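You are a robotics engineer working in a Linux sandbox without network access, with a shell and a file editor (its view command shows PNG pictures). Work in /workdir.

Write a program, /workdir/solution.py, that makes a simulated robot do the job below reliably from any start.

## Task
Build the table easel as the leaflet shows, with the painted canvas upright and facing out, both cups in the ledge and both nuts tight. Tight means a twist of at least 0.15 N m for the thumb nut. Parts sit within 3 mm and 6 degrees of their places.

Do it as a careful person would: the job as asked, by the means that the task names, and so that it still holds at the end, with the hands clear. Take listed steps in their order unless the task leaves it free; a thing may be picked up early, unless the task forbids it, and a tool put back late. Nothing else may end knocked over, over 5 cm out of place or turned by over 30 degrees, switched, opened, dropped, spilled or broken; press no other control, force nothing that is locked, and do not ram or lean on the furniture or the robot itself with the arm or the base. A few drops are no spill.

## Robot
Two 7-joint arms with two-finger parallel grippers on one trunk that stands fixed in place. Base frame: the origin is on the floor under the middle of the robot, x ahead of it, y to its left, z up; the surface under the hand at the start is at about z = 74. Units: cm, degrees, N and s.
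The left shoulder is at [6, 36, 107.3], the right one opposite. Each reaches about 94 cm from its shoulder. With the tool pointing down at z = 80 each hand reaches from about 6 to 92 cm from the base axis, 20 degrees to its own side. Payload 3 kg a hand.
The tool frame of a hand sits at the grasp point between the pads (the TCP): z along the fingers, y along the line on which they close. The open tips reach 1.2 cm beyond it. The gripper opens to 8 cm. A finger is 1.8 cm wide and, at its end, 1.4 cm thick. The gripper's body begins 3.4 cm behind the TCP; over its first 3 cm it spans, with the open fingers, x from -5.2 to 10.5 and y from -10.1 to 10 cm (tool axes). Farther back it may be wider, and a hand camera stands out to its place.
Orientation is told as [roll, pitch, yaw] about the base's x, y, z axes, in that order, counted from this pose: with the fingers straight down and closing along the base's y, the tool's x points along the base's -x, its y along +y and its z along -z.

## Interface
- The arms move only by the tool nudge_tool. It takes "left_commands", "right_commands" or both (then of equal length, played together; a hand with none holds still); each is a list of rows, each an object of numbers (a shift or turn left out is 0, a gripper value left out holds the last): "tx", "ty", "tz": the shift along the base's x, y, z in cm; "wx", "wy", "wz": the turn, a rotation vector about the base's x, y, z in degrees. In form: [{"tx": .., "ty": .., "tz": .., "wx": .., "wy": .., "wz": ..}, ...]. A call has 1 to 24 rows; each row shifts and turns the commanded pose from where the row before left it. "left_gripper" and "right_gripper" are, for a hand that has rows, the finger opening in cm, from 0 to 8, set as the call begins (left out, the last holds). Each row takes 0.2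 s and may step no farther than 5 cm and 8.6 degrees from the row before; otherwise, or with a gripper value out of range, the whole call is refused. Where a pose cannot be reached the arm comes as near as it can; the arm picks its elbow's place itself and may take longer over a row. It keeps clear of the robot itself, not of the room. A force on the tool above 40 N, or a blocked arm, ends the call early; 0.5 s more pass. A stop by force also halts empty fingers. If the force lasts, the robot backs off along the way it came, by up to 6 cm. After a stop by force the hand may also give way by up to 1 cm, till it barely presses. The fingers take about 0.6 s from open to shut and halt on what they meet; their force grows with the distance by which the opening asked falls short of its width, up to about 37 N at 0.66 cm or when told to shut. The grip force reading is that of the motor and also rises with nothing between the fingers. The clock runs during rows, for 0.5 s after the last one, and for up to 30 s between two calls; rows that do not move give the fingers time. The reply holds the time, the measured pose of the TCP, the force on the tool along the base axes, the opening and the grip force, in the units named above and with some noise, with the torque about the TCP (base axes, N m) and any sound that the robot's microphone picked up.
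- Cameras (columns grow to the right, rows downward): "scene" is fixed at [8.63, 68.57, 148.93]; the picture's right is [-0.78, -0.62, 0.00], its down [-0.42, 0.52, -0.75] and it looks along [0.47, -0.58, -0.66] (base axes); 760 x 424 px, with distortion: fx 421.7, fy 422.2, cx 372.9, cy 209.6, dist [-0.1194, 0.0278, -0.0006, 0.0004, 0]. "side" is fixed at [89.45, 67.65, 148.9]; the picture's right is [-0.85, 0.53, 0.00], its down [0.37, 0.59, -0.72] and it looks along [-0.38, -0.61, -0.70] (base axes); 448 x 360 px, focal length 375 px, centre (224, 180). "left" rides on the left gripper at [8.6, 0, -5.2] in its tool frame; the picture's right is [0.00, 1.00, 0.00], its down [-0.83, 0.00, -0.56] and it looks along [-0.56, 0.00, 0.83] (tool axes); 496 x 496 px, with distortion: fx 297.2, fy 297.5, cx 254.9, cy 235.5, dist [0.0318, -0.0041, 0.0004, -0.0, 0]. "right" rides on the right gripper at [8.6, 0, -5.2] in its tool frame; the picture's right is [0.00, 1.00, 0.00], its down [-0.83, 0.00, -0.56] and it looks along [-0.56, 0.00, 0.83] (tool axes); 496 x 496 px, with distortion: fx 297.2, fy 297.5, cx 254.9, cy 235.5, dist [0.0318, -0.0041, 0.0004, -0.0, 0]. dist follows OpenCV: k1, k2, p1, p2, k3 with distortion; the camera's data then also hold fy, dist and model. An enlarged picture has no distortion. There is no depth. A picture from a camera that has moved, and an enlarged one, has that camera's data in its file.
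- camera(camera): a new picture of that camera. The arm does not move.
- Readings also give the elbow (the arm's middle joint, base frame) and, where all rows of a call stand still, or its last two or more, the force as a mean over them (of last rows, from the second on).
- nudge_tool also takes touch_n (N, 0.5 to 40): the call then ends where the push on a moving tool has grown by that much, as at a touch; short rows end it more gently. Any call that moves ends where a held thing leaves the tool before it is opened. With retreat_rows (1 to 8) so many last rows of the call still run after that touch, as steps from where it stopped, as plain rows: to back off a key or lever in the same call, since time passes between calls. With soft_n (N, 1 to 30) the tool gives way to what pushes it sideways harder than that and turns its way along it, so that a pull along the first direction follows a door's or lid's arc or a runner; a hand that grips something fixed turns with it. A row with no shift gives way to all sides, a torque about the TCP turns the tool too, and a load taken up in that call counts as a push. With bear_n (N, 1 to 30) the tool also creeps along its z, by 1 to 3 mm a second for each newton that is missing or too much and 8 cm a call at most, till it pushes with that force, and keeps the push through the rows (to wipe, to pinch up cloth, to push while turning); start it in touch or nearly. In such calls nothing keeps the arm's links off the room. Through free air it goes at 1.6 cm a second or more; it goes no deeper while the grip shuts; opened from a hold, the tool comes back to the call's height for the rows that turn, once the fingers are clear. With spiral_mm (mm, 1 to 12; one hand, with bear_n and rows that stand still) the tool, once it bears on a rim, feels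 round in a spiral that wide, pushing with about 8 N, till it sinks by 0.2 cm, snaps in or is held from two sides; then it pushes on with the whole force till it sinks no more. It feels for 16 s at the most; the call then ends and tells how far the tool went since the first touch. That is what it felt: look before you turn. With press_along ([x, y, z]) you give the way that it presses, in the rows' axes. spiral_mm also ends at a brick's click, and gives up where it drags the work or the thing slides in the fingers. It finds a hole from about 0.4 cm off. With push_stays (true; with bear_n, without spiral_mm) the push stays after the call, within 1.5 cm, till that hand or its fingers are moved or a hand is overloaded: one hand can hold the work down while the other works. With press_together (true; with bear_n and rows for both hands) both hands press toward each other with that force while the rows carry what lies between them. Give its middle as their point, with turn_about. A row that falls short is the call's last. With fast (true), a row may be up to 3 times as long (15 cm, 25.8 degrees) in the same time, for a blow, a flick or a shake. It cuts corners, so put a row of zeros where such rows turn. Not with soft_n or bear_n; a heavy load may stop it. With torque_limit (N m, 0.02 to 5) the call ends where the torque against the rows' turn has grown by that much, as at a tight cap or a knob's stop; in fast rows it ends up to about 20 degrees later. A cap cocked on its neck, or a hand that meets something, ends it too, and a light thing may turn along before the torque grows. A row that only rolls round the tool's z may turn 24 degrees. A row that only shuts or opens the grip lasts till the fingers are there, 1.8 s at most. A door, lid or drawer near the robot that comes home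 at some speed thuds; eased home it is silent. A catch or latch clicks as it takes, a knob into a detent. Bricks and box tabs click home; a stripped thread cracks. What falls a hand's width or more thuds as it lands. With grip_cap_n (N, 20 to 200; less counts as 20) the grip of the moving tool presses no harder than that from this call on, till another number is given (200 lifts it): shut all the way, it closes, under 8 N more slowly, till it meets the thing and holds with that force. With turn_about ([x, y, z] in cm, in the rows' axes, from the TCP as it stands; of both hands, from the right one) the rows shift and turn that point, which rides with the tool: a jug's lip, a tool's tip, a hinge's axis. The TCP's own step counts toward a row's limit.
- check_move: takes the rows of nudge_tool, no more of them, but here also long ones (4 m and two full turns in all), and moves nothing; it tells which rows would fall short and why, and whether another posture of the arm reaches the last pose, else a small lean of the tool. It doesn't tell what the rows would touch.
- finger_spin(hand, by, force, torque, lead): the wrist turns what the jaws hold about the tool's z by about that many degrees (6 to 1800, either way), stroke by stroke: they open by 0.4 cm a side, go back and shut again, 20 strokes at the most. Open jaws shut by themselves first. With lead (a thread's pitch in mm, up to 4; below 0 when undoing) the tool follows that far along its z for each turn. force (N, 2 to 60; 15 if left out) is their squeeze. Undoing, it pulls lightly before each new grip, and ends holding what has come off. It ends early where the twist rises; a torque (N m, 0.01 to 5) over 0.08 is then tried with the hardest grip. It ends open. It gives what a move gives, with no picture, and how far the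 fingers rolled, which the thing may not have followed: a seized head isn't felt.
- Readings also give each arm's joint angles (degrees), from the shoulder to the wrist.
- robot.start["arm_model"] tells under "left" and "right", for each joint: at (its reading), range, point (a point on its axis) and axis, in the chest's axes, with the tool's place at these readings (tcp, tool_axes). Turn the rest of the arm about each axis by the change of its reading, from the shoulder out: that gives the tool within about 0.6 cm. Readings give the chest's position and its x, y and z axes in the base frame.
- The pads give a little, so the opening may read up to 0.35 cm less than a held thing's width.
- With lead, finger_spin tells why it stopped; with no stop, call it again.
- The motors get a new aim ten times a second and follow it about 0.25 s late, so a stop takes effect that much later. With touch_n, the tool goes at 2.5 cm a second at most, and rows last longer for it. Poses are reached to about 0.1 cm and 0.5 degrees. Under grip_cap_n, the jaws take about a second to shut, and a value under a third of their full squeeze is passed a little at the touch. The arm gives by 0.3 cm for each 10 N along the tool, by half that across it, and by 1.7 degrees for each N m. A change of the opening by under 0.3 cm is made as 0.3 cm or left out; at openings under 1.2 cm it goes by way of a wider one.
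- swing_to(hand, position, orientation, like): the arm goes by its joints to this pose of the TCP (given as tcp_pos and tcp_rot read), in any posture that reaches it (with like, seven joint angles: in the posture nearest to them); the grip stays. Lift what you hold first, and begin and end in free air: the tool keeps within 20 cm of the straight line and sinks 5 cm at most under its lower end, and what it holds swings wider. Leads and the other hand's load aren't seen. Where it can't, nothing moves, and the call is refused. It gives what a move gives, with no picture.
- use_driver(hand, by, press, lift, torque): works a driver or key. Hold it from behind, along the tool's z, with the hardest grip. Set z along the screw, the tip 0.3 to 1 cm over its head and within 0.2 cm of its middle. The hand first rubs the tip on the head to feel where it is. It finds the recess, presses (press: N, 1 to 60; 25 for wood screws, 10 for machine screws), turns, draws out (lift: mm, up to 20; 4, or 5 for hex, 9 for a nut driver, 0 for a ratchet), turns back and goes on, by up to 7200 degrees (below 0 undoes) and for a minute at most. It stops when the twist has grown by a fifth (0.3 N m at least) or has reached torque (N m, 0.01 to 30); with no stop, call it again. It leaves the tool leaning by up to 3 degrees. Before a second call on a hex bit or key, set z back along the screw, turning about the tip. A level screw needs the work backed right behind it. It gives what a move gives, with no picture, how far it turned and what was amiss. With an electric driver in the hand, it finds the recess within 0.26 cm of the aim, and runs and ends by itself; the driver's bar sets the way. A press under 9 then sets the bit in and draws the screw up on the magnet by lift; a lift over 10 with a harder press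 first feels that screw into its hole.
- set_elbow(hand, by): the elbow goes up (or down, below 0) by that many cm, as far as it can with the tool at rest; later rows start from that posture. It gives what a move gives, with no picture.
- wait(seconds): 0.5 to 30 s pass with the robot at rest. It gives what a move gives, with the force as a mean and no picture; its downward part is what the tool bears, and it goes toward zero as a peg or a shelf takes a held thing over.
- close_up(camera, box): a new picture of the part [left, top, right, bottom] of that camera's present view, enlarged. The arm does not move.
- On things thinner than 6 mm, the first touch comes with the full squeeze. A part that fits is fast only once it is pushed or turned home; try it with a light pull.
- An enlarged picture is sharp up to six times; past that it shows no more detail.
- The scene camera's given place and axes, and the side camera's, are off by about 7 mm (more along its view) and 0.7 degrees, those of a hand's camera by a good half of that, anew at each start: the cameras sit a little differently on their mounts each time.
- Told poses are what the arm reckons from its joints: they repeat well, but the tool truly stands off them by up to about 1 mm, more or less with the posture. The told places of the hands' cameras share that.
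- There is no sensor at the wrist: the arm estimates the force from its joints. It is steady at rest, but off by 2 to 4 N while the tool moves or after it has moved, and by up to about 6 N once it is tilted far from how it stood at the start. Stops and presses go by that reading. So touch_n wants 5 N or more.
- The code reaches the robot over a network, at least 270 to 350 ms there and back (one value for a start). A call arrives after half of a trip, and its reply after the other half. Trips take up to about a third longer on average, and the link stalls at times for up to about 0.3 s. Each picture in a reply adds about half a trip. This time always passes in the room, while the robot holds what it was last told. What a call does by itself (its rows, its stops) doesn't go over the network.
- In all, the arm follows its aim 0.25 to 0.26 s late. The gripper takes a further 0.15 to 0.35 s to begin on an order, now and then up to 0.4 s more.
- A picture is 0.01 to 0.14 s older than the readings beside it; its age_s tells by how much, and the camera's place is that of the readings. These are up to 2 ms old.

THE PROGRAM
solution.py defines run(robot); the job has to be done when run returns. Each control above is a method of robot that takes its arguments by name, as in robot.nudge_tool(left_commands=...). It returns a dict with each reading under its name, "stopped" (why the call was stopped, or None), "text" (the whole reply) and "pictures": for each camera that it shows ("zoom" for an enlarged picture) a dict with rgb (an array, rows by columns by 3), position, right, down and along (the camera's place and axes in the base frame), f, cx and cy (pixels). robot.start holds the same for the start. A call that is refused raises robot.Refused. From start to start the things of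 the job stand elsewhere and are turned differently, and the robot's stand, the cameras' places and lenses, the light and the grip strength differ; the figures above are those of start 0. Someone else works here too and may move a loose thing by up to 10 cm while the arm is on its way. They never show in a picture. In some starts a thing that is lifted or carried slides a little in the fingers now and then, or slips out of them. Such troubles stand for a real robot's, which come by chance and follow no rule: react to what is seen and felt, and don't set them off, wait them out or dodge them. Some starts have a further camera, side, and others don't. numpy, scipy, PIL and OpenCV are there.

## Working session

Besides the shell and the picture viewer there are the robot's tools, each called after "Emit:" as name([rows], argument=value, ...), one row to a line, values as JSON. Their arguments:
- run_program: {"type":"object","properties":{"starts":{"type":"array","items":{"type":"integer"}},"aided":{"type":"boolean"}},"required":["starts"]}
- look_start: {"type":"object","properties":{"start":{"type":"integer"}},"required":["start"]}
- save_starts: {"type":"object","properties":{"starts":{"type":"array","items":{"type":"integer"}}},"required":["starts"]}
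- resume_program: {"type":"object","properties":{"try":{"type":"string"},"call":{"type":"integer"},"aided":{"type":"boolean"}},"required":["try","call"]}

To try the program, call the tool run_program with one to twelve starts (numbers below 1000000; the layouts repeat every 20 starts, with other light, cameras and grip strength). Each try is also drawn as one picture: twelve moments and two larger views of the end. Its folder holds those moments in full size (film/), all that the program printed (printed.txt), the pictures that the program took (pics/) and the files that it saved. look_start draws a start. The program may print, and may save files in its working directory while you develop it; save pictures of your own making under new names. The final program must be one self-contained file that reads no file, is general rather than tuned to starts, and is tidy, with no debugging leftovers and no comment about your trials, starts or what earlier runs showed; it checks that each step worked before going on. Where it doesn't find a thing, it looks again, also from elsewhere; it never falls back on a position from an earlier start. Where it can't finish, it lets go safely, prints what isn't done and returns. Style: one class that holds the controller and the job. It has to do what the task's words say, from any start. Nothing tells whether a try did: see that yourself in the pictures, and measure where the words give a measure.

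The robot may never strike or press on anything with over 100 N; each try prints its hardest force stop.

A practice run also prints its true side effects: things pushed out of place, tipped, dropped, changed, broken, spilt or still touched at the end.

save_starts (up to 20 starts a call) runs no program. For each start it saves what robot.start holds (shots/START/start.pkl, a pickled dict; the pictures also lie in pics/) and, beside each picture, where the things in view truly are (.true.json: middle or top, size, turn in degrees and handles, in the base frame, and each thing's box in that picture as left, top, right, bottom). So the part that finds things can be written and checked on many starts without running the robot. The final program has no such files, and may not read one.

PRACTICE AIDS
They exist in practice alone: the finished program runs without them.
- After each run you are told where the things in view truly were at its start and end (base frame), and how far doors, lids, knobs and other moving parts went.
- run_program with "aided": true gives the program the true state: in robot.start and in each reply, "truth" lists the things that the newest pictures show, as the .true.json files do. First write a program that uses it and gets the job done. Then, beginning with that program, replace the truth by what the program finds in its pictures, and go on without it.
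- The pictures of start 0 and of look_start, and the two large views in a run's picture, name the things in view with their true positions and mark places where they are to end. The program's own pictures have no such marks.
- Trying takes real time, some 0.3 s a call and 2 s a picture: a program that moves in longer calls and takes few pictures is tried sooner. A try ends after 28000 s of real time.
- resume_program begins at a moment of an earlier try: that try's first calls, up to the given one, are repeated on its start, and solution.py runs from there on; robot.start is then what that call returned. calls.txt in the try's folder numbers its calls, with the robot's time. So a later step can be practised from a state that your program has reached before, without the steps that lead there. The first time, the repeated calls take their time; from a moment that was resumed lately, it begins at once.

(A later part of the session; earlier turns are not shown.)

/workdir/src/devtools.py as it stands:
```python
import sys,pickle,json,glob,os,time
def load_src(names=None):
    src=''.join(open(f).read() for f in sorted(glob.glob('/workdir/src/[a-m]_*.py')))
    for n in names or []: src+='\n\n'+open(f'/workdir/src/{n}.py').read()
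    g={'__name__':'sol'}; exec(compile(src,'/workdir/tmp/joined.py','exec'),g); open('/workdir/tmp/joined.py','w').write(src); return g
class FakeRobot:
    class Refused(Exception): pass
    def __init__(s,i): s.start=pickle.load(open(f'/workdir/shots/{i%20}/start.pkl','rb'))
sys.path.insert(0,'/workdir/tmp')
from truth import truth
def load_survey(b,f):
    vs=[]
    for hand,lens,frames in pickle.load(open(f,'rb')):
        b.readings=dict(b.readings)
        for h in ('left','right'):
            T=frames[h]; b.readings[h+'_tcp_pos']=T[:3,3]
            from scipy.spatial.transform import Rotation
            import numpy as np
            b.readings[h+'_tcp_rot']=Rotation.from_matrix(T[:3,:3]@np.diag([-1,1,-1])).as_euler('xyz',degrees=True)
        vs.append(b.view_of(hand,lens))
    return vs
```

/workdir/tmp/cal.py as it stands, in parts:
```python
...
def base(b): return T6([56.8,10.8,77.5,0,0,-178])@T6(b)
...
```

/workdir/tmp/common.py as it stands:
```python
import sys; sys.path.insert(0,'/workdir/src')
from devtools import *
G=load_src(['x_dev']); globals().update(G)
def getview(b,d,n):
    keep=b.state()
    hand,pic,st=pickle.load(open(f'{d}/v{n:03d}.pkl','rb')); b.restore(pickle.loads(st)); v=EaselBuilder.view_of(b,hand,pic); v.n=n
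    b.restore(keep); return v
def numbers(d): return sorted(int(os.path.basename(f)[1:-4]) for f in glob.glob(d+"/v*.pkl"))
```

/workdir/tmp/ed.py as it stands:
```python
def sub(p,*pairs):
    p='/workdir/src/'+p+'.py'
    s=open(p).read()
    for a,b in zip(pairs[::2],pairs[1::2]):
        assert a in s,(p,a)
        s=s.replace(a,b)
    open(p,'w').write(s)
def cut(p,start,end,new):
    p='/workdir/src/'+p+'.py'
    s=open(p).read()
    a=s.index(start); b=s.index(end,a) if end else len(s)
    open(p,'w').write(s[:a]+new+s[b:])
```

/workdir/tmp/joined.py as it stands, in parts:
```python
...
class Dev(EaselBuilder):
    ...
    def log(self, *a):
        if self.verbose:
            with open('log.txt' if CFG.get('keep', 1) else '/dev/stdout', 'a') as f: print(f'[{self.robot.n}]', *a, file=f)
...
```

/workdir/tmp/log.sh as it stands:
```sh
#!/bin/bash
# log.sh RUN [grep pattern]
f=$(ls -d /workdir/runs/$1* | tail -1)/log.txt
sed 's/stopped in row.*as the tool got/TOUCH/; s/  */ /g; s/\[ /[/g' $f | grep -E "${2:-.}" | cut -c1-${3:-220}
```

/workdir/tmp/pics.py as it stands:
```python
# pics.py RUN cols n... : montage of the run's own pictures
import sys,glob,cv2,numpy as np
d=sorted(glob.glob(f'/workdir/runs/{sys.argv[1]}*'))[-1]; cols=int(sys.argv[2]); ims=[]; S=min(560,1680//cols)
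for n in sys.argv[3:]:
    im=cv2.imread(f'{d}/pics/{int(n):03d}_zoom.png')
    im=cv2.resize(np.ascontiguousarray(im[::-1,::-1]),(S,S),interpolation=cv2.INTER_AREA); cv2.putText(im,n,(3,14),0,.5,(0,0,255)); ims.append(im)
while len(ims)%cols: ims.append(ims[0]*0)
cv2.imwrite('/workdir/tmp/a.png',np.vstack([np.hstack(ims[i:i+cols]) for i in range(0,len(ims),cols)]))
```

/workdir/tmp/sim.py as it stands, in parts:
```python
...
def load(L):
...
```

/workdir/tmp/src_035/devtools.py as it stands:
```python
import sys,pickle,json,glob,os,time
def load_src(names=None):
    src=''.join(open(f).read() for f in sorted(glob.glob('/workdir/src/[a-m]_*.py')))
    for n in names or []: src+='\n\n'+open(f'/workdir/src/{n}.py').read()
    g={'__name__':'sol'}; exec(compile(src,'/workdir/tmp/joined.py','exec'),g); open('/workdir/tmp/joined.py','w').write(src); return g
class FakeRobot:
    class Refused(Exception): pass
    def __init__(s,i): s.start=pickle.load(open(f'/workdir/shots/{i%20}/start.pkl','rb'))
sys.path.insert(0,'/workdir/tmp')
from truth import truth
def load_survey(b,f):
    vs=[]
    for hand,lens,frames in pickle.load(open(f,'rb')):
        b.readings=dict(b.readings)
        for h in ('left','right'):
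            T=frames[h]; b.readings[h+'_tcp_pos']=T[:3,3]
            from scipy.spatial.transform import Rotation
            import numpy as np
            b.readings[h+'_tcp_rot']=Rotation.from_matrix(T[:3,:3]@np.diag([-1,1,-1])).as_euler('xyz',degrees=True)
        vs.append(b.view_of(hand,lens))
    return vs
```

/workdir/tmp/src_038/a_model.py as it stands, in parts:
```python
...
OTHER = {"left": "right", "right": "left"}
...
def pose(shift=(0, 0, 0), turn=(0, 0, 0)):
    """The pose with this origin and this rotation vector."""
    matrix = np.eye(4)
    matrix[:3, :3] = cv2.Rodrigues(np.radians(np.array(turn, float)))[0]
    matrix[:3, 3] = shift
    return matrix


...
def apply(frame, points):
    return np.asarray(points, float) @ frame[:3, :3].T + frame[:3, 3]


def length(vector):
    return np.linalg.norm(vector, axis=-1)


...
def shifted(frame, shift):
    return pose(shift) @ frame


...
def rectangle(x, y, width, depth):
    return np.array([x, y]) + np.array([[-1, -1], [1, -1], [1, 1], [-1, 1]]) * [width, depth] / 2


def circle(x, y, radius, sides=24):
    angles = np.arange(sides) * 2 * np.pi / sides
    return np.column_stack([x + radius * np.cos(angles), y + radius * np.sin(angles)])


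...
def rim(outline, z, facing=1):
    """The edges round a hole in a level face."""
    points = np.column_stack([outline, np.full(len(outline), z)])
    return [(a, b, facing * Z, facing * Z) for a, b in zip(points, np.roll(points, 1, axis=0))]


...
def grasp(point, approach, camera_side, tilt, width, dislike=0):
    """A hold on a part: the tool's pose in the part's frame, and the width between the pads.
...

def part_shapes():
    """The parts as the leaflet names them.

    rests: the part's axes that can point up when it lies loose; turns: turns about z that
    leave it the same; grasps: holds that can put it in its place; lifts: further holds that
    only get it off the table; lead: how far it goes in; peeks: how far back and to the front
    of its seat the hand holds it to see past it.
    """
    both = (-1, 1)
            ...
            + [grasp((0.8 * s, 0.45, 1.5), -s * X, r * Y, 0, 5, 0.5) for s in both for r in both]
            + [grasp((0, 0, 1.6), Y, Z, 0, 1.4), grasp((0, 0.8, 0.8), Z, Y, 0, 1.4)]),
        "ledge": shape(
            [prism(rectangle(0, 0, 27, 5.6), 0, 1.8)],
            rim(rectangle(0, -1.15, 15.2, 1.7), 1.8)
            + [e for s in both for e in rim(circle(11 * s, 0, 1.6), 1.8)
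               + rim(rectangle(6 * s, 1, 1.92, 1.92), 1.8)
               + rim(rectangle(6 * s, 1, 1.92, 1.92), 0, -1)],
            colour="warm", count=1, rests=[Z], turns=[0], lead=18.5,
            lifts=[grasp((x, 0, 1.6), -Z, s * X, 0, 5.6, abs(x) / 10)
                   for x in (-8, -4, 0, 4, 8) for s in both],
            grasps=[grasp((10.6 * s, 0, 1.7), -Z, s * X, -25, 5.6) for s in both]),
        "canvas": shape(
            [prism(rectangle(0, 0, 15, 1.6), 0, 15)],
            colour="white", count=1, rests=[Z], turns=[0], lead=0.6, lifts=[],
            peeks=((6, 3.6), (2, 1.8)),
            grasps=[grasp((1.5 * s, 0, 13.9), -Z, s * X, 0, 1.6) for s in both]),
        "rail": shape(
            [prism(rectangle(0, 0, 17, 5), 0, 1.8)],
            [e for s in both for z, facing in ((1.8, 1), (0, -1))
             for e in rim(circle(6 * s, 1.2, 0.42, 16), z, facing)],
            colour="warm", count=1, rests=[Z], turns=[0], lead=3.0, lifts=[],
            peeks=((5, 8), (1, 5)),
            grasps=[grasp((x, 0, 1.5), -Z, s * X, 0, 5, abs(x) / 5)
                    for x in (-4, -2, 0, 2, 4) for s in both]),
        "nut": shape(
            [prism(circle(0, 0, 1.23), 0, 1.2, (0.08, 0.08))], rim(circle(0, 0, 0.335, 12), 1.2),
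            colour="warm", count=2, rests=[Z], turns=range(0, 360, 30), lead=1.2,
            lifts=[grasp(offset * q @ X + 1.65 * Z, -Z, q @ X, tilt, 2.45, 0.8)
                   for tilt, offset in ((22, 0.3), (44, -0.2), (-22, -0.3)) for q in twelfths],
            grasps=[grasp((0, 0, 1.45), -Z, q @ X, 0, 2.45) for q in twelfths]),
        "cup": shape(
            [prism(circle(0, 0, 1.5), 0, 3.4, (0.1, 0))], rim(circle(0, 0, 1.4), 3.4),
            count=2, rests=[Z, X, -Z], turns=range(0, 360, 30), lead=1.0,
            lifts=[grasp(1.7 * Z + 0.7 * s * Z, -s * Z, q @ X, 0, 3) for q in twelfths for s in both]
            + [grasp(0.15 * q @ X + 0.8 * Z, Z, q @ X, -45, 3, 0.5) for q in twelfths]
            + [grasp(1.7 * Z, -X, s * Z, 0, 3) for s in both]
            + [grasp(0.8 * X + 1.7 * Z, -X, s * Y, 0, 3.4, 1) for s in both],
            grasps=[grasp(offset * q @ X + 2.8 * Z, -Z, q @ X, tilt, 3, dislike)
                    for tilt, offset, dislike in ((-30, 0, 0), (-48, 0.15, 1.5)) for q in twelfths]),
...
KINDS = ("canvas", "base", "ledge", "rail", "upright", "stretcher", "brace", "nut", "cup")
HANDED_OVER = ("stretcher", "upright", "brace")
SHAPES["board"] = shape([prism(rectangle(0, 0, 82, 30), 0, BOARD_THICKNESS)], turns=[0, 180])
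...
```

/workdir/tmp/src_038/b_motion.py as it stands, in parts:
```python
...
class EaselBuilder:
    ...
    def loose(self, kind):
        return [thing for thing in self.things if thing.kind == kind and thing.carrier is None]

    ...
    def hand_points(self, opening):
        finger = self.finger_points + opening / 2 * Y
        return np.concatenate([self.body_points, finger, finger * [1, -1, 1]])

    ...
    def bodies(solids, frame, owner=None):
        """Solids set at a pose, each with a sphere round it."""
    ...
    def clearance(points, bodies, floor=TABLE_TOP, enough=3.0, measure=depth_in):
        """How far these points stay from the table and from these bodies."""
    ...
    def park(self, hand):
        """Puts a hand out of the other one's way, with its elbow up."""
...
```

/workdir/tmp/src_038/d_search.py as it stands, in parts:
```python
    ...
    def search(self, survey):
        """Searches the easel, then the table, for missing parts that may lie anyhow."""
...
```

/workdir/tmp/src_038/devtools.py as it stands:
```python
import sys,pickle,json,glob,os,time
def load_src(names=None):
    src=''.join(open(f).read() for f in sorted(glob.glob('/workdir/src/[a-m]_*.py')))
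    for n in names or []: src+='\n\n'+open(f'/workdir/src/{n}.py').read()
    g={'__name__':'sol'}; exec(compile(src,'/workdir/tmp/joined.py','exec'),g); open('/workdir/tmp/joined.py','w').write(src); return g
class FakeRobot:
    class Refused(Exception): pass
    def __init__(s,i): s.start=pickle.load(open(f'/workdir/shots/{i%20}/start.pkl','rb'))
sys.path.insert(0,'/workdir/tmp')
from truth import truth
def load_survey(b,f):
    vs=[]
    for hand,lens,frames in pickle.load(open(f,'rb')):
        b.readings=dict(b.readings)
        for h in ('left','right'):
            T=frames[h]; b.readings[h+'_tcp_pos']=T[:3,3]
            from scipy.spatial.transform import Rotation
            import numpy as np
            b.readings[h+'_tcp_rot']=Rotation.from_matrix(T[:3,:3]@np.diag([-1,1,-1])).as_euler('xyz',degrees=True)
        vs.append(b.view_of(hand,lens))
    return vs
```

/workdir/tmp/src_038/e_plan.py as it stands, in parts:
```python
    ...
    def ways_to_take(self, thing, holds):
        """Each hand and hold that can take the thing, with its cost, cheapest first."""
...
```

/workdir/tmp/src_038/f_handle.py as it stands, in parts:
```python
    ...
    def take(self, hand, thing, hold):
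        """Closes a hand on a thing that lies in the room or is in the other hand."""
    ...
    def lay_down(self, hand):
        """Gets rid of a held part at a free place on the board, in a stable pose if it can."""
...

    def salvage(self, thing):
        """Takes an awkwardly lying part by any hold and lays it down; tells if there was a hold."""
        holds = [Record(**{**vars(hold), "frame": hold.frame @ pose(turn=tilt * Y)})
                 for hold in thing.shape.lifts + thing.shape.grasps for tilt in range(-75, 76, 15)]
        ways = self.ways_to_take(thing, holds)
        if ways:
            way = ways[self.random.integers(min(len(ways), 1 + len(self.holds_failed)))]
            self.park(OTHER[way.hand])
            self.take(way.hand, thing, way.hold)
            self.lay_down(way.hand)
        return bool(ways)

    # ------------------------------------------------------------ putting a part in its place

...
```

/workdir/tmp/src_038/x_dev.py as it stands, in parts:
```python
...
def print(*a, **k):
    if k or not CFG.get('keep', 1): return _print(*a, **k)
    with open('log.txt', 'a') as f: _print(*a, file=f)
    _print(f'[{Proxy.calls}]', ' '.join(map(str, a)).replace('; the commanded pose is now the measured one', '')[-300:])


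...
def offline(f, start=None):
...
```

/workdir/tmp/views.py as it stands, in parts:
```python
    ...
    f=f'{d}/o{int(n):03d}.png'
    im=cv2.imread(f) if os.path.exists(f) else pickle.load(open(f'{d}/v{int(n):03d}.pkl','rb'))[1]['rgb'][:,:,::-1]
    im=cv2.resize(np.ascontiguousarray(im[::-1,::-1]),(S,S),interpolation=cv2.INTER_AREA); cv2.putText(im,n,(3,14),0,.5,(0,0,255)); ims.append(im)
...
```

View /workdir/tmp/a.png

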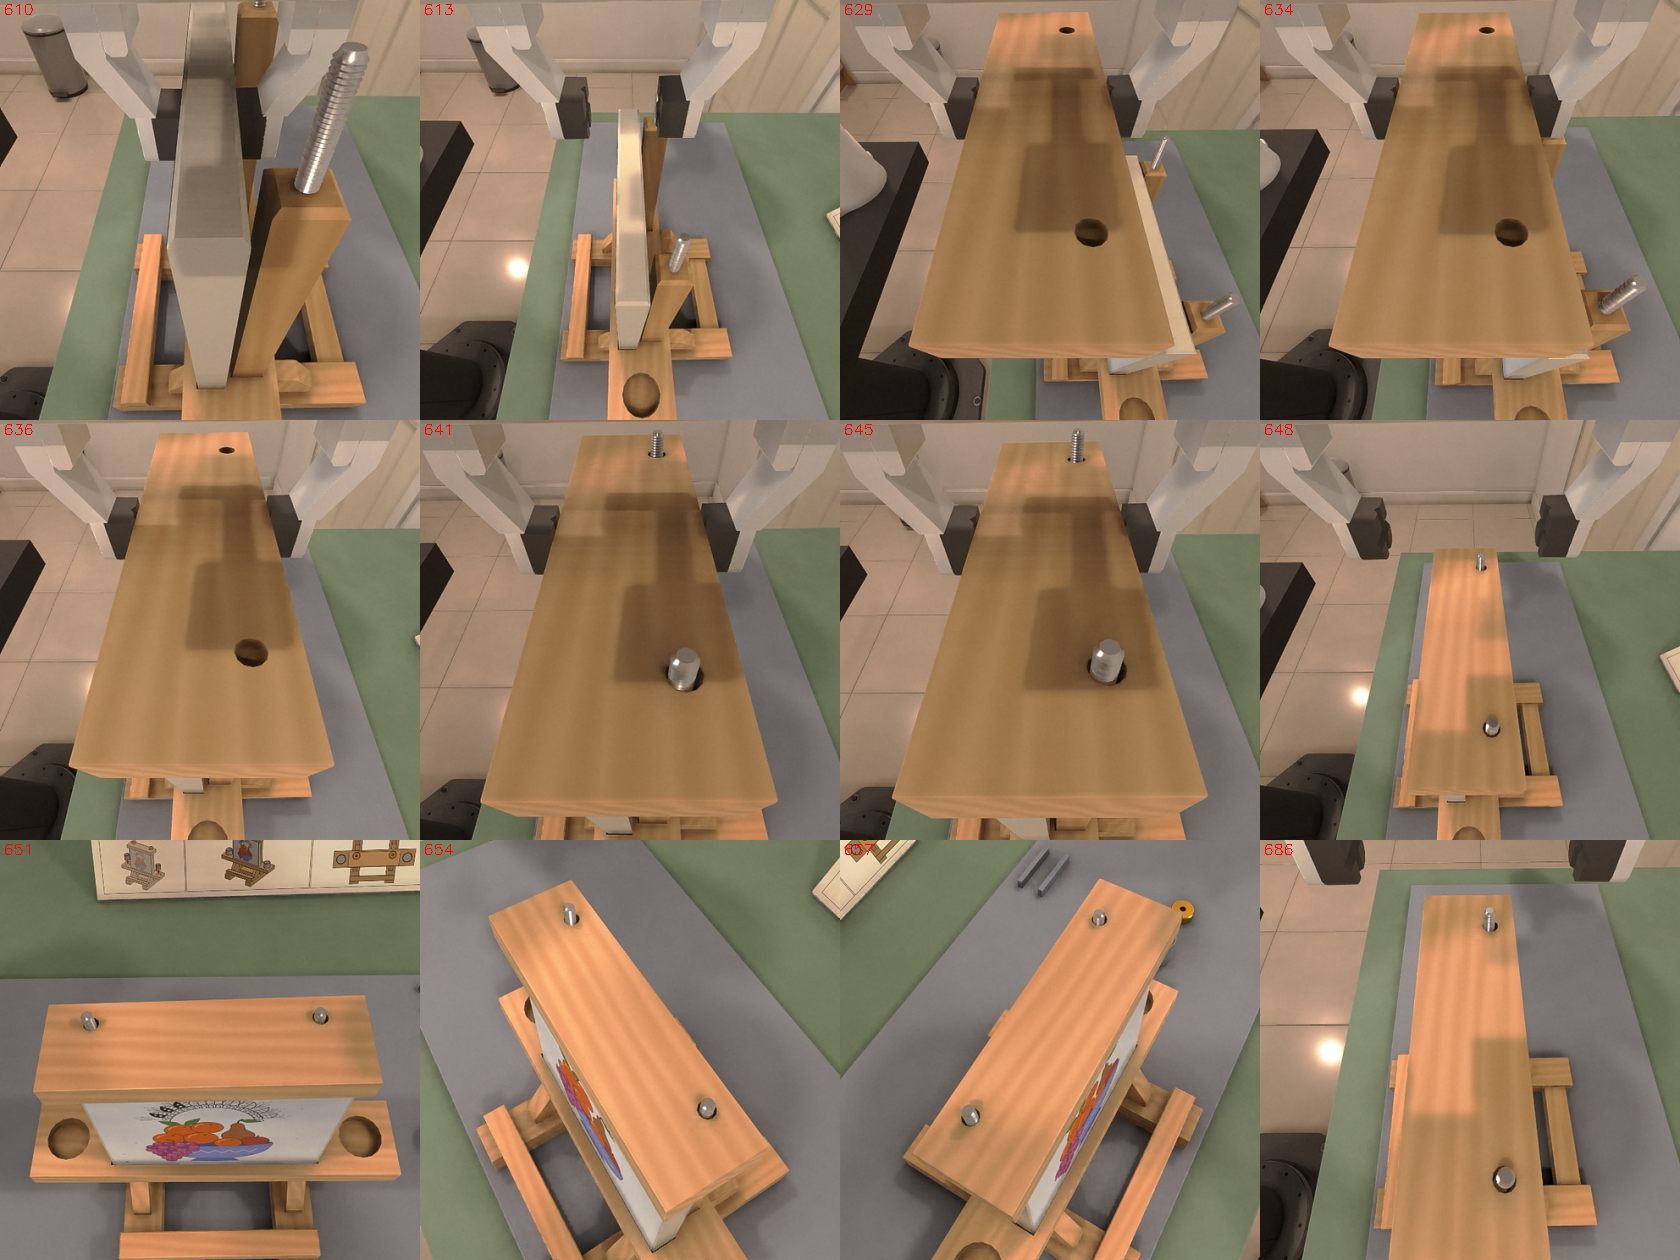

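```bash
cd /workdir && grep -h "inspect rail" runs/03[457]*/log.txt | cut -c1-150; cat runs/03[458]*/printed.txt | grep Trouble | sed 's/^\[[0-9]*\] //; s/stopped in row [0-9]*//; s/left/X/g; s/right/X/g; s/; the commanded.*//' | sort | uniq -c | sort -rn
```

```text
[696] inspect rail [-0.14 -0.17 -0.02] [ 2.2 -0.   0.1]
[618] inspect rail [ 0.01 -0.17 -0.04] [ 1.  -0.3  0.5]
[575] inspect rail [-0.08 -0.11  0.01] [ 2.1 -0.4  0.3]
[647] inspect rail [-0.07 -0.09  0.  ] [ 2.1 -0.2  0.2]
[623] inspect rail [-0.1  -0.16 -0.02] [ 2.1 -0.3  0.1]
[577] inspect rail [-0.17 -0.13  0.  ] [ 2.5 -0.2 -0.1]
[569] inspect rail [-0.18 -0.05  0.03] [ 2.5 -0.3 -0.1]
[573] inspect rail [ 0.02  0.   -0.02] [ 2.6 -0.2 -0.1]
[715] inspect rail [-0.19 -0.    0.  ] [ 1.8 -0.3  1.7]
[589] inspect rail [ 0.05 -0.17  0.02] [ 0.8 -0.4  0.4]
[567] inspect rail [-0.04 -0.02 -0.02] [ 2.4 -0.4  0.5]
[571] inspect rail [-0.01 -0.06  0.  ] [2.5 0.  0.4]
[564] inspect rail [-0.06 -0.08 -0.02] [ 2.4 -0.1 -0.9]
[594] inspect rail [-0.04 -0.1   0.01] [ 1.8 -0.2  0.1]
[789] inspect rail [-0.07 -0.1   0.08] [2.6 0.1 0.2]
[524] inspect rail [-0.17 -0.06 -0.03] [ 1.5 -0.3  0.2]
[532] inspect rail [-0.09  0.05  0.01] [2.3 0.1 0.1]
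[742] inspect rail [-0.04 -0.04  0.05] [ 2.3  0.2 -0.5]
[621] inspect rail [-0.05 -0.1  -0.01] [ 2.2  0.1 -0.1]
[1005] inspect rail [-0.31 -0.13  0.03] [2.3 0.1 0.1]
     13 Trouble: the X hand did not arrive ( (X hand): the held thing X the tool).
     12 Trouble: a part can't be moved to where it is needed.
     10 Trouble: the X hand was stopped ( (X hand): the held thing X the tool).
      8 Trouble: the brace is not where it was expected.
      6 Trouble: the cup is not in its seat.
      5 Trouble: there is no place to put the stretcher down.
      4 Trouble: the X hand has no clear route.
      3 Trouble: the stud is not where it was expected.
      3 Trouble: the X hand did not arrive ( (X hand): the held thing X the tool
      2 Trouble: the upX is not where it was expected.
      2 Trouble: the stretcher is not where it was expected.
      2 Trouble: the stretcher did not go in.
      2 Trouble: the rail is not in its seat.
      2 Trouble: the X hand was stopped ( (X hand): the held thing X the tool
      2 Trouble: the X hand did not arrive (out of reach).
      1 Trouble: the views of the base disagree.
      1 Trouble: the stretcher is not in its seat.
      1 Trouble: the rail did not go in.
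      1 Trouble: the nut is not where it was expected.
      1 Trouble: the cup is not where it was expected.
      1 Trouble: the brace is not in its seat.
```

```bash
cd /workdir && python3 tmp/pics.py 038_start181 4 706 711 714 717 776 781 784 787 790 809 811 838
```

```text
(no output)
```

View /workdir/tmp/a.png

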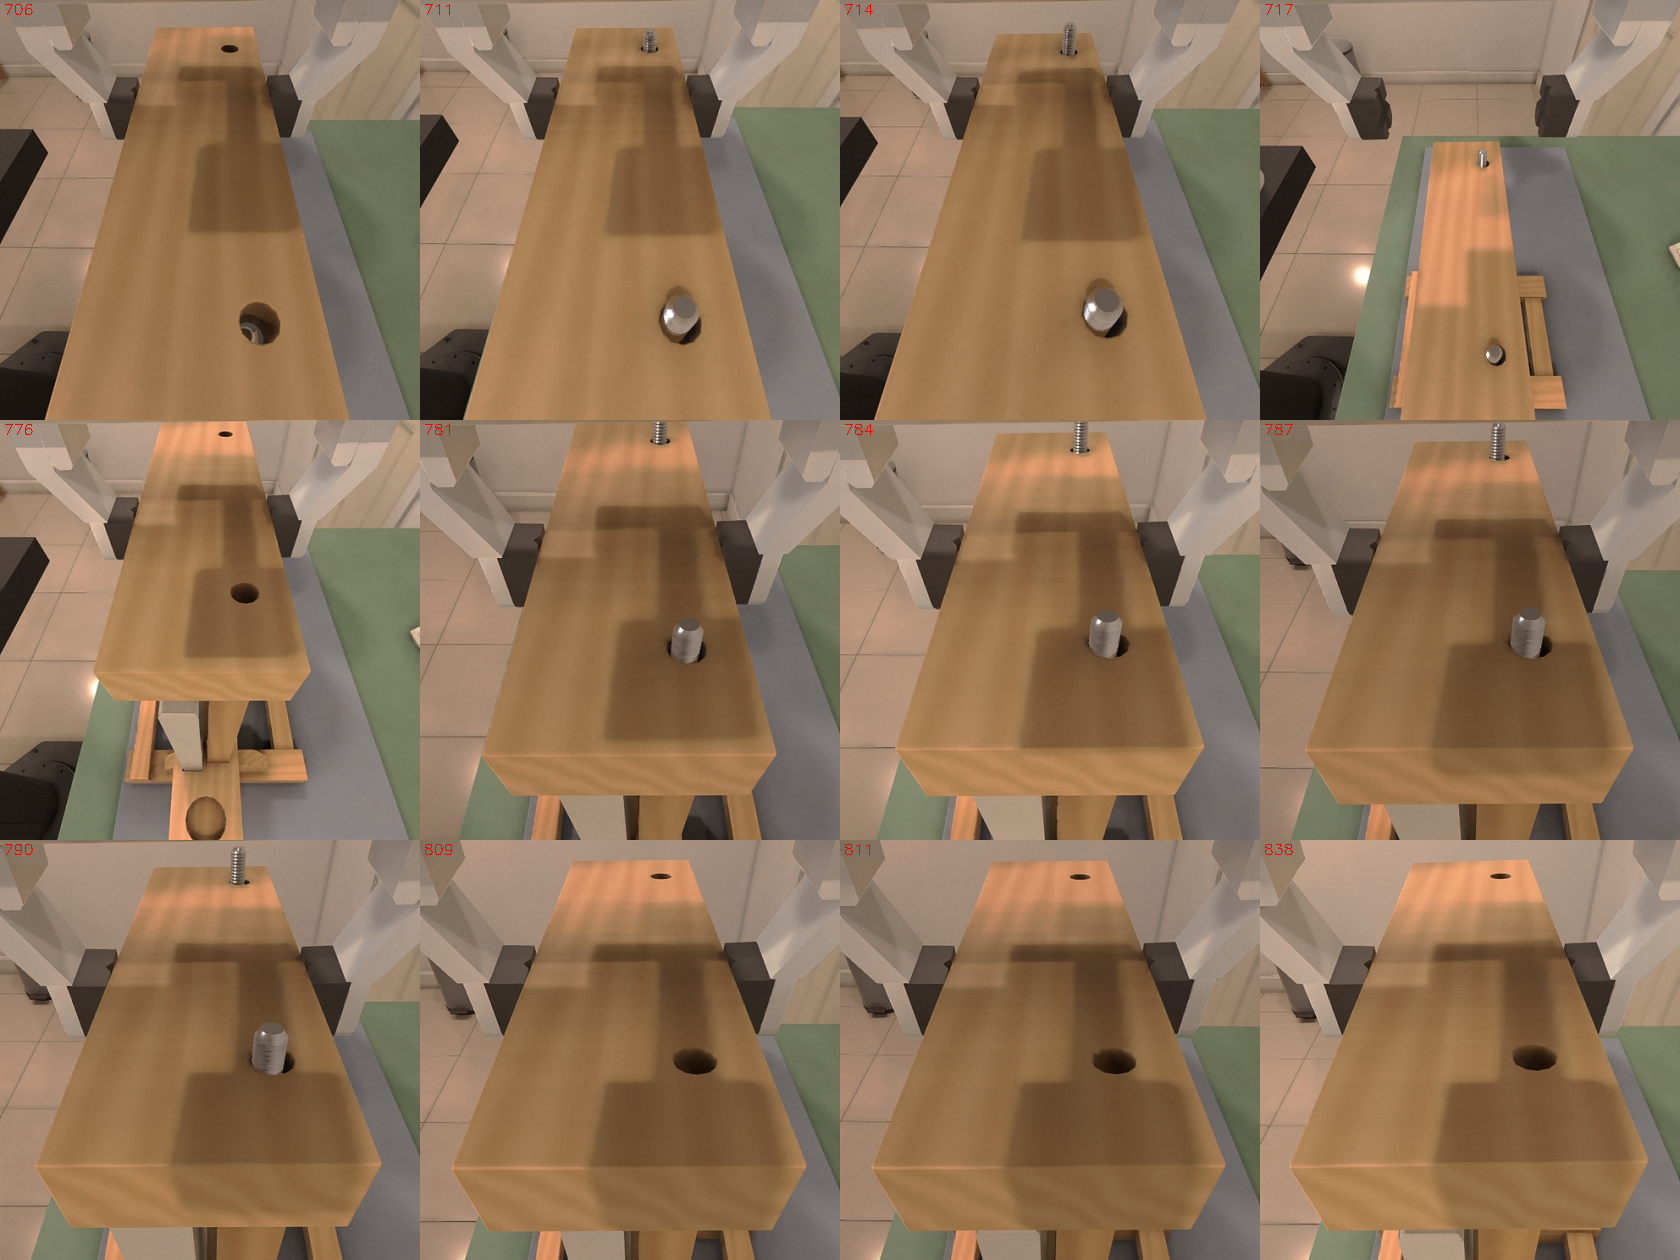

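```bash
cd /workdir && cat > tmp/slips.py <<'E'
import glob,re,sys
for f in sorted(sum([glob.glob(f'runs/{r}*/log.txt') for r in sys.argv[1:]],[])):
    last=None; out=[]
    for l in open(f):
        m=re.match(r'\[(\d+)\] take (\w+) (\w+) at \[(.*?)\]',l)
        if m: last=m
        if 'left the tool' in l and 'nudge_tool' in l:
            n=int(re.match(r'\[(\d+)\]',l).group(1)); at=[float(x) for x in re.search(r'at \[(.*?)\]',l).group(1).split()]
            p=[float(x) for x in last.group(4).split()]
            out.append(f"{last.group(2)}(+{n-int(last.group(1))} z{at[2]:.0f} d{((at[0]-p[0])**2+(at[1]-p[1])**2)**.5:.0f})")
    print(f.split('/')[1],*out)
E
python3 tmp/slips.py 034 035 037
```

```text
034_start122
034_start124 ledge(+11 z81 d0)
034_start125 ledge(+9 z80 d0) nut(+13 z101 d3)
034_start127
034_start129 upright(+13 z82 d4) canvas(+9 z93 d0)
034_start130 ledge(+14 z82 d16)
034_start131 cup(+13 z79 d23)
034_start132 nut(+13 z103 d13)
034_start133
034_start136
035_start140 brace(+10 z80 d0) cup(+12 z88 d9)
035_start142
035_start148 cup(+10 z81 d0) brace(+17 z87 d14)
035_start152 cup(+10 z82 d0)
035_start154
035_start155 upright(+13 z89 d5) cup(+13 z94 d0)
035_start156 nut(+9 z81 d0) upright(+12 z88 d0) upright(+12 z88 d0) upright(+9 z81 d0) brace(+10 z80 d0) brace(+14 z94 d1)
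035_start157
035_start158
035_start159 nut(+13 z82 d9) nut(+10 z80 d0)
037_start160
037_start161
037_start162 brace(+13 z102 d4)
037_start163
037_start164 ledge(+14 z90 d0)
037_start165
037_start166 ledge(+10 z81 d0)
037_start167 stretcher(+12 z85 d1) brace(+13 z98 d4)
037_start168
037_start169 brace(+13 z95 d0) ledge(+13 z96 d0)
037_start170
037_start171
```

```bash
cd /workdir && for s in 160 161 162 163 164 165 166 170 171; do echo "== $s"; bash tmp/log.sh 037_start$s 'DROP|identify|lump|== t' 170 | tail -7; done; cat tmp/srch.py
```

```text
== 160
[999] identify nut []
[999] lump nut 13 [73.5 -39.6 75.7] views [931, 934, 937, 942, 945, 948]
[999] == t999 cpu 243
[1049] lump nut 70 [37.2 18.2 97.5] views [1030, 1033, 1036, 1043, 1046, 1049]
[1075] identify nut []
[1075] lump nut 9 [73.5 -39.7 75.3] views [1007, 1010, 1013, 1019, 1022, 1025]
[1075] == t1075 cpu 256
== 161
[536] DROP brace [48.2 16.3 101.8] on base [-6.2 -6.5 26.8]
[587] lump brace 754 [50.3 13.4 77.7] views [569, 572, 575, 581, 584, 587]
[614] identify brace [(array([50.7, 13.2, 77.3]), array([-0.62, 0.74, 0.28]))]
[614] == t614 cpu 208
[637] == t637 cpu 245
[659] == t659 cpu 280
[681] == t681 cpu 313
== 162
[367] DROP brace [52.8 21.6 99.8] on base [-1.5 -5.9 24.9]
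[417] lump brace 168 [55.9 23.2 79. ] views [398, 401, 404, 411, 414, 417]
[442] identify brace [(array([57.9, 23.4, 78.7]), array([-0. , 0.86, -0.52]))]
[442] == t442 cpu 163
[467] == t467 cpu 179
[489] == t489 cpu 195
[511] == t511 cpu 225
== 163
[554] DROP rail [44.6 2.5 104.2] on base [8.1 -6.4 29.4]
[599] lump rail 8038 [42.5 6.2 80.4] views [581, 584, 587, 593, 596, 599]
[624] identify rail [(array([42.9, 7.1, 80. ]), array([0. , 0.01, 1. ]))]
[624] == t624 cpu 216
[672] == t672 cpu 257
[694] == t694 cpu 277
[716] == t716 cpu 296
== 164
[616] lump brace 334 [56.5 23.9 80.7] views [597, 600, 603, 610, 613, 616]
[641] identify brace [(array([56.3, 23.8, 80. ]), array([-0. , -0.73, 0.68]))]
[641] == t641 cpu 274
[728] DROP ledge [71.1 42.5 89.3] on base [-24.9 19. 14.5]
[751] == t751 cpu 321
[810] DROP canvas [67.6 -7.4 107.5] on base [25. 15.4 32.7]
[832] == t832 cpu 329
== 165
[892] identify brace [(array([33.6, 3.3, 77.2]), array([0., -0., 1.]))]
[892] == t892 cpu 324
[970] lump brace 102 [39.2 7.9 75.6] views [950, 953, 956, 964, 967, 970]
[996] identify brace [(array([31.9, 2.5, 73.5]), array([0.74, -0.36, -0.57]))]
[996] lump brace 99 [39.2 8.1 75.5] views [927, 930, 933, 939, 942, 945]
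[1021] identify brace []
[1021] == t1021 cpu 362
== 166
[548] identify ledge [(array([52.6, 22.7, 86.8]), array([0.84, 0.01, 0.54]))]
[548] == t548 cpu 214
[602] == t602 cpu 228
[669] lump ledge 7726 [42.4 18.5 77.8] views [651, 654, 657, 663, 666, 669]
[694] identify ledge [(array([39.3, 15.6, 77.1]), array([-0.08, -0.42, -0.9 ]))]
[694] == t694 cpu 302
[718] == t718 cpu 309
== 170
[749] DROP rail [49.6 7.9 105.8] on base [7.2 -4.2 30.8]
[843] lump rail 7496 [46.8 11.9 79.9] views [823, 826, 829, 837, 840, 843]
[867] identify rail [(array([46.1, 12.5, 80. ]), array([-0. , 0.01, -1. ]))]
[867] == t867 cpu 319
[933] == t933 cpu 344
[967] == t967 cpu 354
[991] == t991 cpu 374
== 171
[442] DROP ledge [52.8 36.3 105.6] on base [-11. 0.8 30.6]
[488] lump ledge 7733 [63.4 32.1 77.5] views [469, 472, 475, 482, 485, 488]
[504] identify ledge [(array([64.1, 31.7, 77. ]), array([-0.04, 0.6 , -0.8 ]))]
[504] == t504 cpu 150
[526] == t526 cpu 155
[548] == t548 cpu 163
[570] == t570 cpu 171
# srch.py RUN n : replays an identify offline and draws it
from common import *
d=sorted(glob.glob(f'/workdir/runs/{sys.argv[1]}*'))[-1]
if len(sys.argv)>3:
    kind=sys.argv[2]; ns=[n for n in numbers(d) if int(sys.argv[3])<n<=int(sys.argv[4])]; lump=None
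else: kind,ns,lump=pickle.load(open(f'{d}/id{sys.argv[2]}.pkl','rb'))
b=offline(f'{d}/v{ns[-1]:03d}.pkl'); views=[getview(b,d,n) for n in ns]
b.random=np.random.default_rng(int(os.environ.get('SEED',0)))
t0=time.time()
if lump is None: lump=b.lump(kind,views,apply(b.base.place, np.moveaxis(np.mgrid[-18:18:0.4, -16:16:0.4, 0:28:0.4], 0, 3)))
of=b.fit; res=[]; ins=[]
def fit(*a,**k):
    r=of(*a,**k); res.append(r); ins.append(a[0].place); return r
b.fit=fit
op=b.outline_poses
def pi(*a):
    r=op(*a); print('t',time.time()-t0,len(r)); return r
b.outline_poses=pi
k=len(b.things)
b.identify(kind,views,lump)
print('t',time.time()-t0,'added',len(b.things)-k,'fits',len(res))
M=SHAPES[kind].middle
for p,r in list(zip(ins,res))[:int(os.environ.get('N',8))]: print(apply(p,M),p[2,:3],'->',apply(r.place,M),r.place[2,:3],'%.2f %.0f'%(r.support,r.found))
print("good ranks",[i for i,r in enumerate(res[:-8]) if r.support>0.9*res[-2].support])
for r in res[-3:]: print('  ->',apply(r.place,M),r.place[2,:3],'%.2f %.0f'%(r.support,r.found),np.array(r.supports))
if res:
  r=max(res[-2:],key=lambda r:r.support*r.found); ims=[]
  for v,m in zip(views,r.marks):
    im=cv2.resize(v.lens['rgb'][:,:,::-1],None,fx=2,fy=2)
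    for u in m.pixels: cv2.circle(im,tuple(np.rint(u*2+.5).astype(int).tolist()),2,(255,0,0),-1)
    loc=apply(inverse(b.camera(v))@r.place,M); c=b.project(v.lens,loc)*2; h=int(max(SHAPES[kind].size*.7,5)*2*v.lens['f']/loc[2])
    im=cv2.getRectSubPix(im,(2*h,2*h),tuple(map(float,c)))
    ims.append(cv2.resize(im[::-1,::-1],(300,300),interpolation=cv2.INTER_AREA))
  cv2.imwrite('tmp/a.png',np.hstack(ims))
```

```bash
cd /workdir && export OMP_NUM_THREADS=1 && cat > tmp/mv.py <<'E'
# mv.py cols RUN:n ... : montage of views from several runs
import sys,glob,pickle,os,cv2,numpy as np
cols=int(sys.argv[1]); ims=[]; S=min(560,1600//cols)
for a in sys.argv[2:]:
    r,n=a.split(':'); d=sorted(glob.glob(f'/workdir/runs/*{r}'))[-1]
    im=pickle.load(open(f'{d}/v{int(n):03d}.pkl','rb'))[1]['rgb'][:,:,::-1]
    im=cv2.resize(np.ascontiguousarray(im[::-1,::-1]),(S,S),interpolation=cv2.INTER_AREA); cv2.putText(im,a,(3,14),0,.5,(0,0,255)); ims.append(im)
while len(ims)%cols: ims.append(ims[0]*0)
cv2.imwrite('/workdir/tmp/a.png',np.vstack([np.hstack(ims[i:i+cols]) for i in range(0,len(ims),cols)]))
E
bash tmp/log.sh 037_start160 'DROP|identify|lump' 150 | head -12;  bash tmp/log.sh 037_start165 'DROP|identify|lump' 150 | head -8; ls runs/037_start164/v8[0-3]*; python3 tmp/mv.py 4 160:1030 161:569 162:398 163:581 166:651 171:469 170:823 164:832
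```

```text
[565] DROP rail [56.8 -14.5 94.1] on base [24.5 3.8 19.2]
[639] DROP nut [51.7 -0. 104.7] on base [10. -0.8 29.7]
[687] lump nut 73 [37.3 18.1 97.7] views [669, 672, 675, 681, 684, 687]
[712] identify nut []
[712] lump nut 0 views [646, 649, 652, 658, 661, 664]
[824] lump nut 81 [37.4 18. 97.7] views [806, 809, 812, 818, 821, 824]
[849] identify nut []
[849] lump nut 0 views [784, 787, 790, 795, 798, 801]
[897] lump nut 96 [37.4 18. 97.9] views [878, 881, 884, 891, 894, 897]
[923] identify nut []
[923] lump nut 19 [73.5 -39.5 76.2] views [855, 858, 861, 867, 870, 873]
[972] lump nut 57 [37.3 18.2 97.5] views [954, 957, 960, 966, 969, 972]
[204] DROP upright [52.7 19.1 102. ] on base [5.9 5.6 27.2]
[262] lump upright 1551 [42.2 35. 78.1] views [242, 245, 248, 256, 259, 262]
[288] identify upright [(array([42. , 37.9, 77.3]), array([-0. , 0.98, -0.18]))]
[519] DROP brace [53.9 19.2 97.5] on base [5.8 6.6 22.8]
[566] lump brace 149 [39.2 8.1 75.7] views [547, 550, 553, 560, 563, 566]
[591] identify brace []
[591] lump brace 90 [39.3 7.9 75.4] views [525, 528, 531, 536, 539, 542]
[615] identify brace []
runs/037_start164/v801.pkl
runs/037_start164/v806.pkl
runs/037_start164/v815.pkl
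runs/037_start164/v818.pkl
runs/037_start164/v821.pkl
runs/037_start164/v826.pkl
runs/037_start164/v829.pkl
runs/037_start164/v832.pkl
runs/037_start164/v838.pkl
```

View /workdir/tmp/a.png

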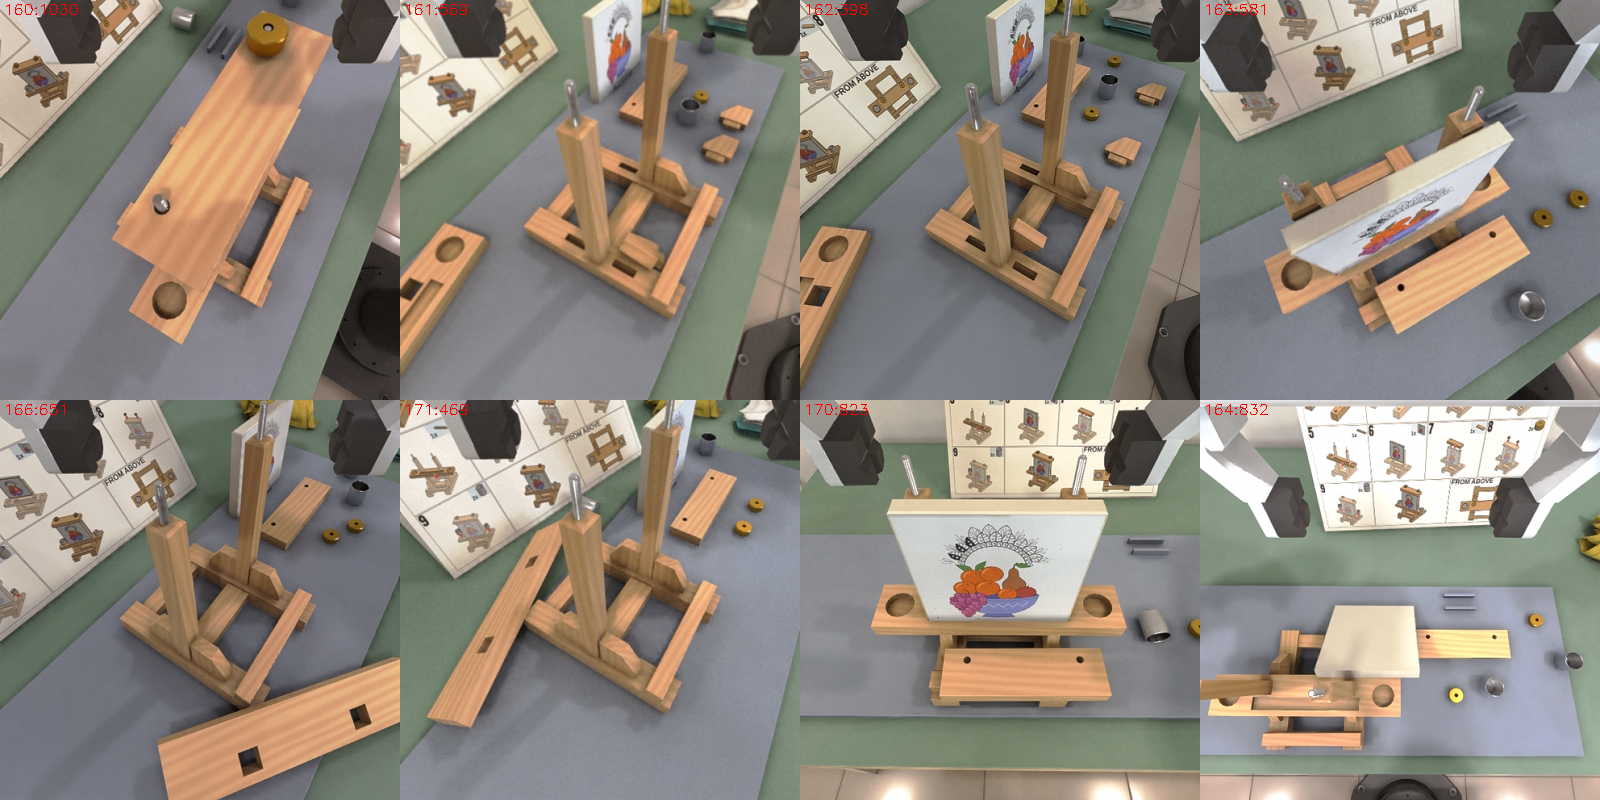

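```bash
cd /workdir/tmp && cat > e.py <<'E'
from ed import *
sub('a_model',
'''            colour="warm", count=1, rests=[Z], turns=[0], lead=18.5,
            lifts=[grasp((x, 0, 1.6), -Z, s * X, 0, 5.6, abs(x) / 10)
                   for x in (-8, -4, 0, 4, 8) for s in both],
''','''            colour="warm", count=1, rests=[Z, -Z, Y, -Y], turns=[0], lead=18.5,
            lifts=[grasp((x, 0, 1.6), -Z, s * X, 0, 5.6, abs(x) / 10)
                   for x in (-8, -4, 0, 4, 8) for s in both] + upset_holds(5.6, 3),
''',
'''             for e in rim(circle(6 * s, 1.2, 0.42, 16), z, facing)],
            colour="warm", count=1, rests=[Z], turns=[0], lead=3.0, lifts=[],
            peeks=((5, 8), (1, 5)),
''','''             for e in rim(circle(6 * s, 1.2, 0.42, 16), z, facing)]
            + rim(rectangle(0, -0.95, 15.2, 1.7), 0, -1),
            colour="warm", count=1, rests=[Z, -Z, Y, -Y], turns=[0], lead=3.0,
            peeks=((5, 8), (1, 5)), lifts=upset_holds(5, 5),
''',
'''                   for tilt, offset in ((22, 0.3), (44, -0.2), (-22, -0.3)) for q in twelfths],
''','''                   for tilt, offset in ((22, 0.3), (44, -0.2), (-22, -0.3)) for q in twelfths]
            + [grasp(0.6 * (q @ X + Z), -q @ X, q @ Y, 0, 1.2) for q in quarters],
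''',
'''def part_shapes():''','''def upset_holds(width, aside):
    """Holds beside the middle of a batten that lies upside down or on one of its edges."""
    return ([grasp((aside * s, 0, 0.25), Z, -s * X, tilt, width) for s in (-1, 1) for tilt in (25, 42)]
            + [grasp((aside * s, (width / 2 - 0.6) * up, 0.9), -up * Y, side * s * X, -tilt * side, 1.8)
               for s in (-1, 1) for up in (-1, 1) for side, tilt in ((-1, 25), (-1, 0), (1, 0))])


def part_shapes():''',
'''HANDED_OVER = ("stretcher", "upright", "brace")''','''HANDED_OVER = ("stretcher", "upright", "brace", "ledge", "rail")''')
cut('f_handle','    def salvage(self','    # ------------------------------------------------------------ putting','''    def odd_hold(self, model):
        """A hold at any slant round one of the usual ones, and maybe a little askew."""
        hold, random = self.random.choice(model.lifts + model.grasps), self.random
        skew = random.normal(0, 10, 3) * (1, 0, 1)
        slide = random.uniform(-0.2, 0.2) * np.ptp(model.corners, axis=0) * (model.size > 10)
        frame = (shifted(hold.frame, slide * (np.abs(slide) > 1.2))
                 @ pose(0.6 * Z, random.uniform(0, 360) * Y) @ pose(turn=skew)
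                 @ pose(-0.6 * Z, 180 * random.integers(2) * Z))
        return Record(frame=frame, width=hold.width, dislike=length(skew) / 8)

    def odd_way(self, thing):
        """A way to take a part that lies awkwardly, or None."""
        model, ways = thing.shape, []
        for _ in range(3000):
            hold = self.odd_hold(model)
            pads = apply(hold.frame, [(0, y, 0.6) for y in np.linspace(-0.4, 0.4, 5) * hold.width])
            if ((thing.place @ hold.frame)[2, 2] < -0.5 and len(ways) < 25
                    and self.clearance(pads, self.bodies(model.solids, np.eye(4)), -99) < -0.15
                    and self.clearance(apply(hold.frame, self.hand_points(hold.width + 0.9)),
                                       self.bodies(model.solids, np.eye(4)), -99) > 0.05):
                ways += self.ways_to_take(thing, [hold])
        return min(ways, key=lambda way: way.cost, default=None)

    def salvage(self, thing):
        """Takes an awkwardly lying part by any hold and lays it down; tells if there was a hold."""
        way = self.odd_way(thing)
        if way:
            self.park(OTHER[way.hand])
            self.take(way.hand, thing, way.hold)
            self.lay_down(way.hand)
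        return bool(way)

''')
E
python3 e.py; cd ..; cat > tmp/odd.py <<'E'
from common import *
for a in sys.argv[1:]:
    r,n,kind=a.split(':'); d=sorted(glob.glob(f'/workdir/runs/*{r}'))[-1]
    b=offline(f'{d}/state_t{n}.pkl')
    th=min(b.loose(kind),key=lambda t:length(t.place[:3,3]-b.base.place[:3,3]))
    for seed in range(2):
        b.random=np.random.default_rng(seed)
        t0=time.time(); w=b.odd_way(th)
        print(a,'%.0fs'%(time.time()-t0),w and (w.hand,round(w.cost,2),round(w.hold.dislike*8),w.hold.width,w.hold.play,(th.place@w.hold.frame)[:3,2],(th.place@w.hold.frame)[:3,0],w.hold.frame[:3,3]))
E
export OMP_NUM_THREADS=1; python3 tmp/odd.py 161:614:brace 162:442:brace 163:624:rail 170:867:rail 166:694:ledge 171:504:ledge 168:1037:rail
```

```text
161:614:brace 59s None
161:614:brace 65s None
162:442:brace 44s ('left', np.float64(4.8), 12, 5, 1.6, array([ 0.29,  0.26, -0.92]), array([-0.19,  0.96,  0.21]), array([0.33, 1.02, 1.38]))
162:442:brace 46s None
163:624:rail 29s ('right', np.float64(7.24), 14, 5, 0.9, array([ 0.25, -0.08, -0.96]), array([-0.04, -1.  ,  0.08]), array([ 7.98, -0.15,  1.37]))
163:624:rail 25s None
170:867:rail 26s None
170:867:rail 27s None
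166:694:ledge 3s ('right', np.float64(1.02), 6, 5.6, 1.6, array([ 0.08, -0.6 , -0.8 ]), array([-0.71, -0.6 ,  0.37]), array([2.47, 0.05, 0.26]))
166:694:ledge 3s ('right', np.float64(0.97), 5, 5.6, 1.6, array([ 0.25, -0.37, -0.9 ]), array([ 0.77,  0.64, -0.05]), array([2.33, 0.01, 0.41]))
171:504:ledge 8s ('left', np.float64(1.11), 7, 5.6, 1.6, array([-0.4 , -0.46, -0.8 ]), array([-0.56,  0.81, -0.19]), array([-12.64,   0.03,   0.44]))
171:504:ledge 7s ('left', np.float64(1.63), 5, 5.6, 0.9, array([-0.6 , -0.01, -0.8 ]), array([ 0.14, -0.99, -0.09]), array([-7.07,  0.01,  0.41]))
168:1037:rail 3s ('left', np.float64(1.59), 8, 1.8, 1.6, array([ 0.33,  0.52, -0.78]), array([0.59, 0.53, 0.61]), array([7.93, 1.77, 0.84]))
168:1037:rail 3s ('left', np.float64(1.15), 4, 1.8, 1.6, array([ 0.37,  0.53, -0.76]), array([0.5 , 0.58, 0.64]), array([7.45, 1.76, 0.86]))
```

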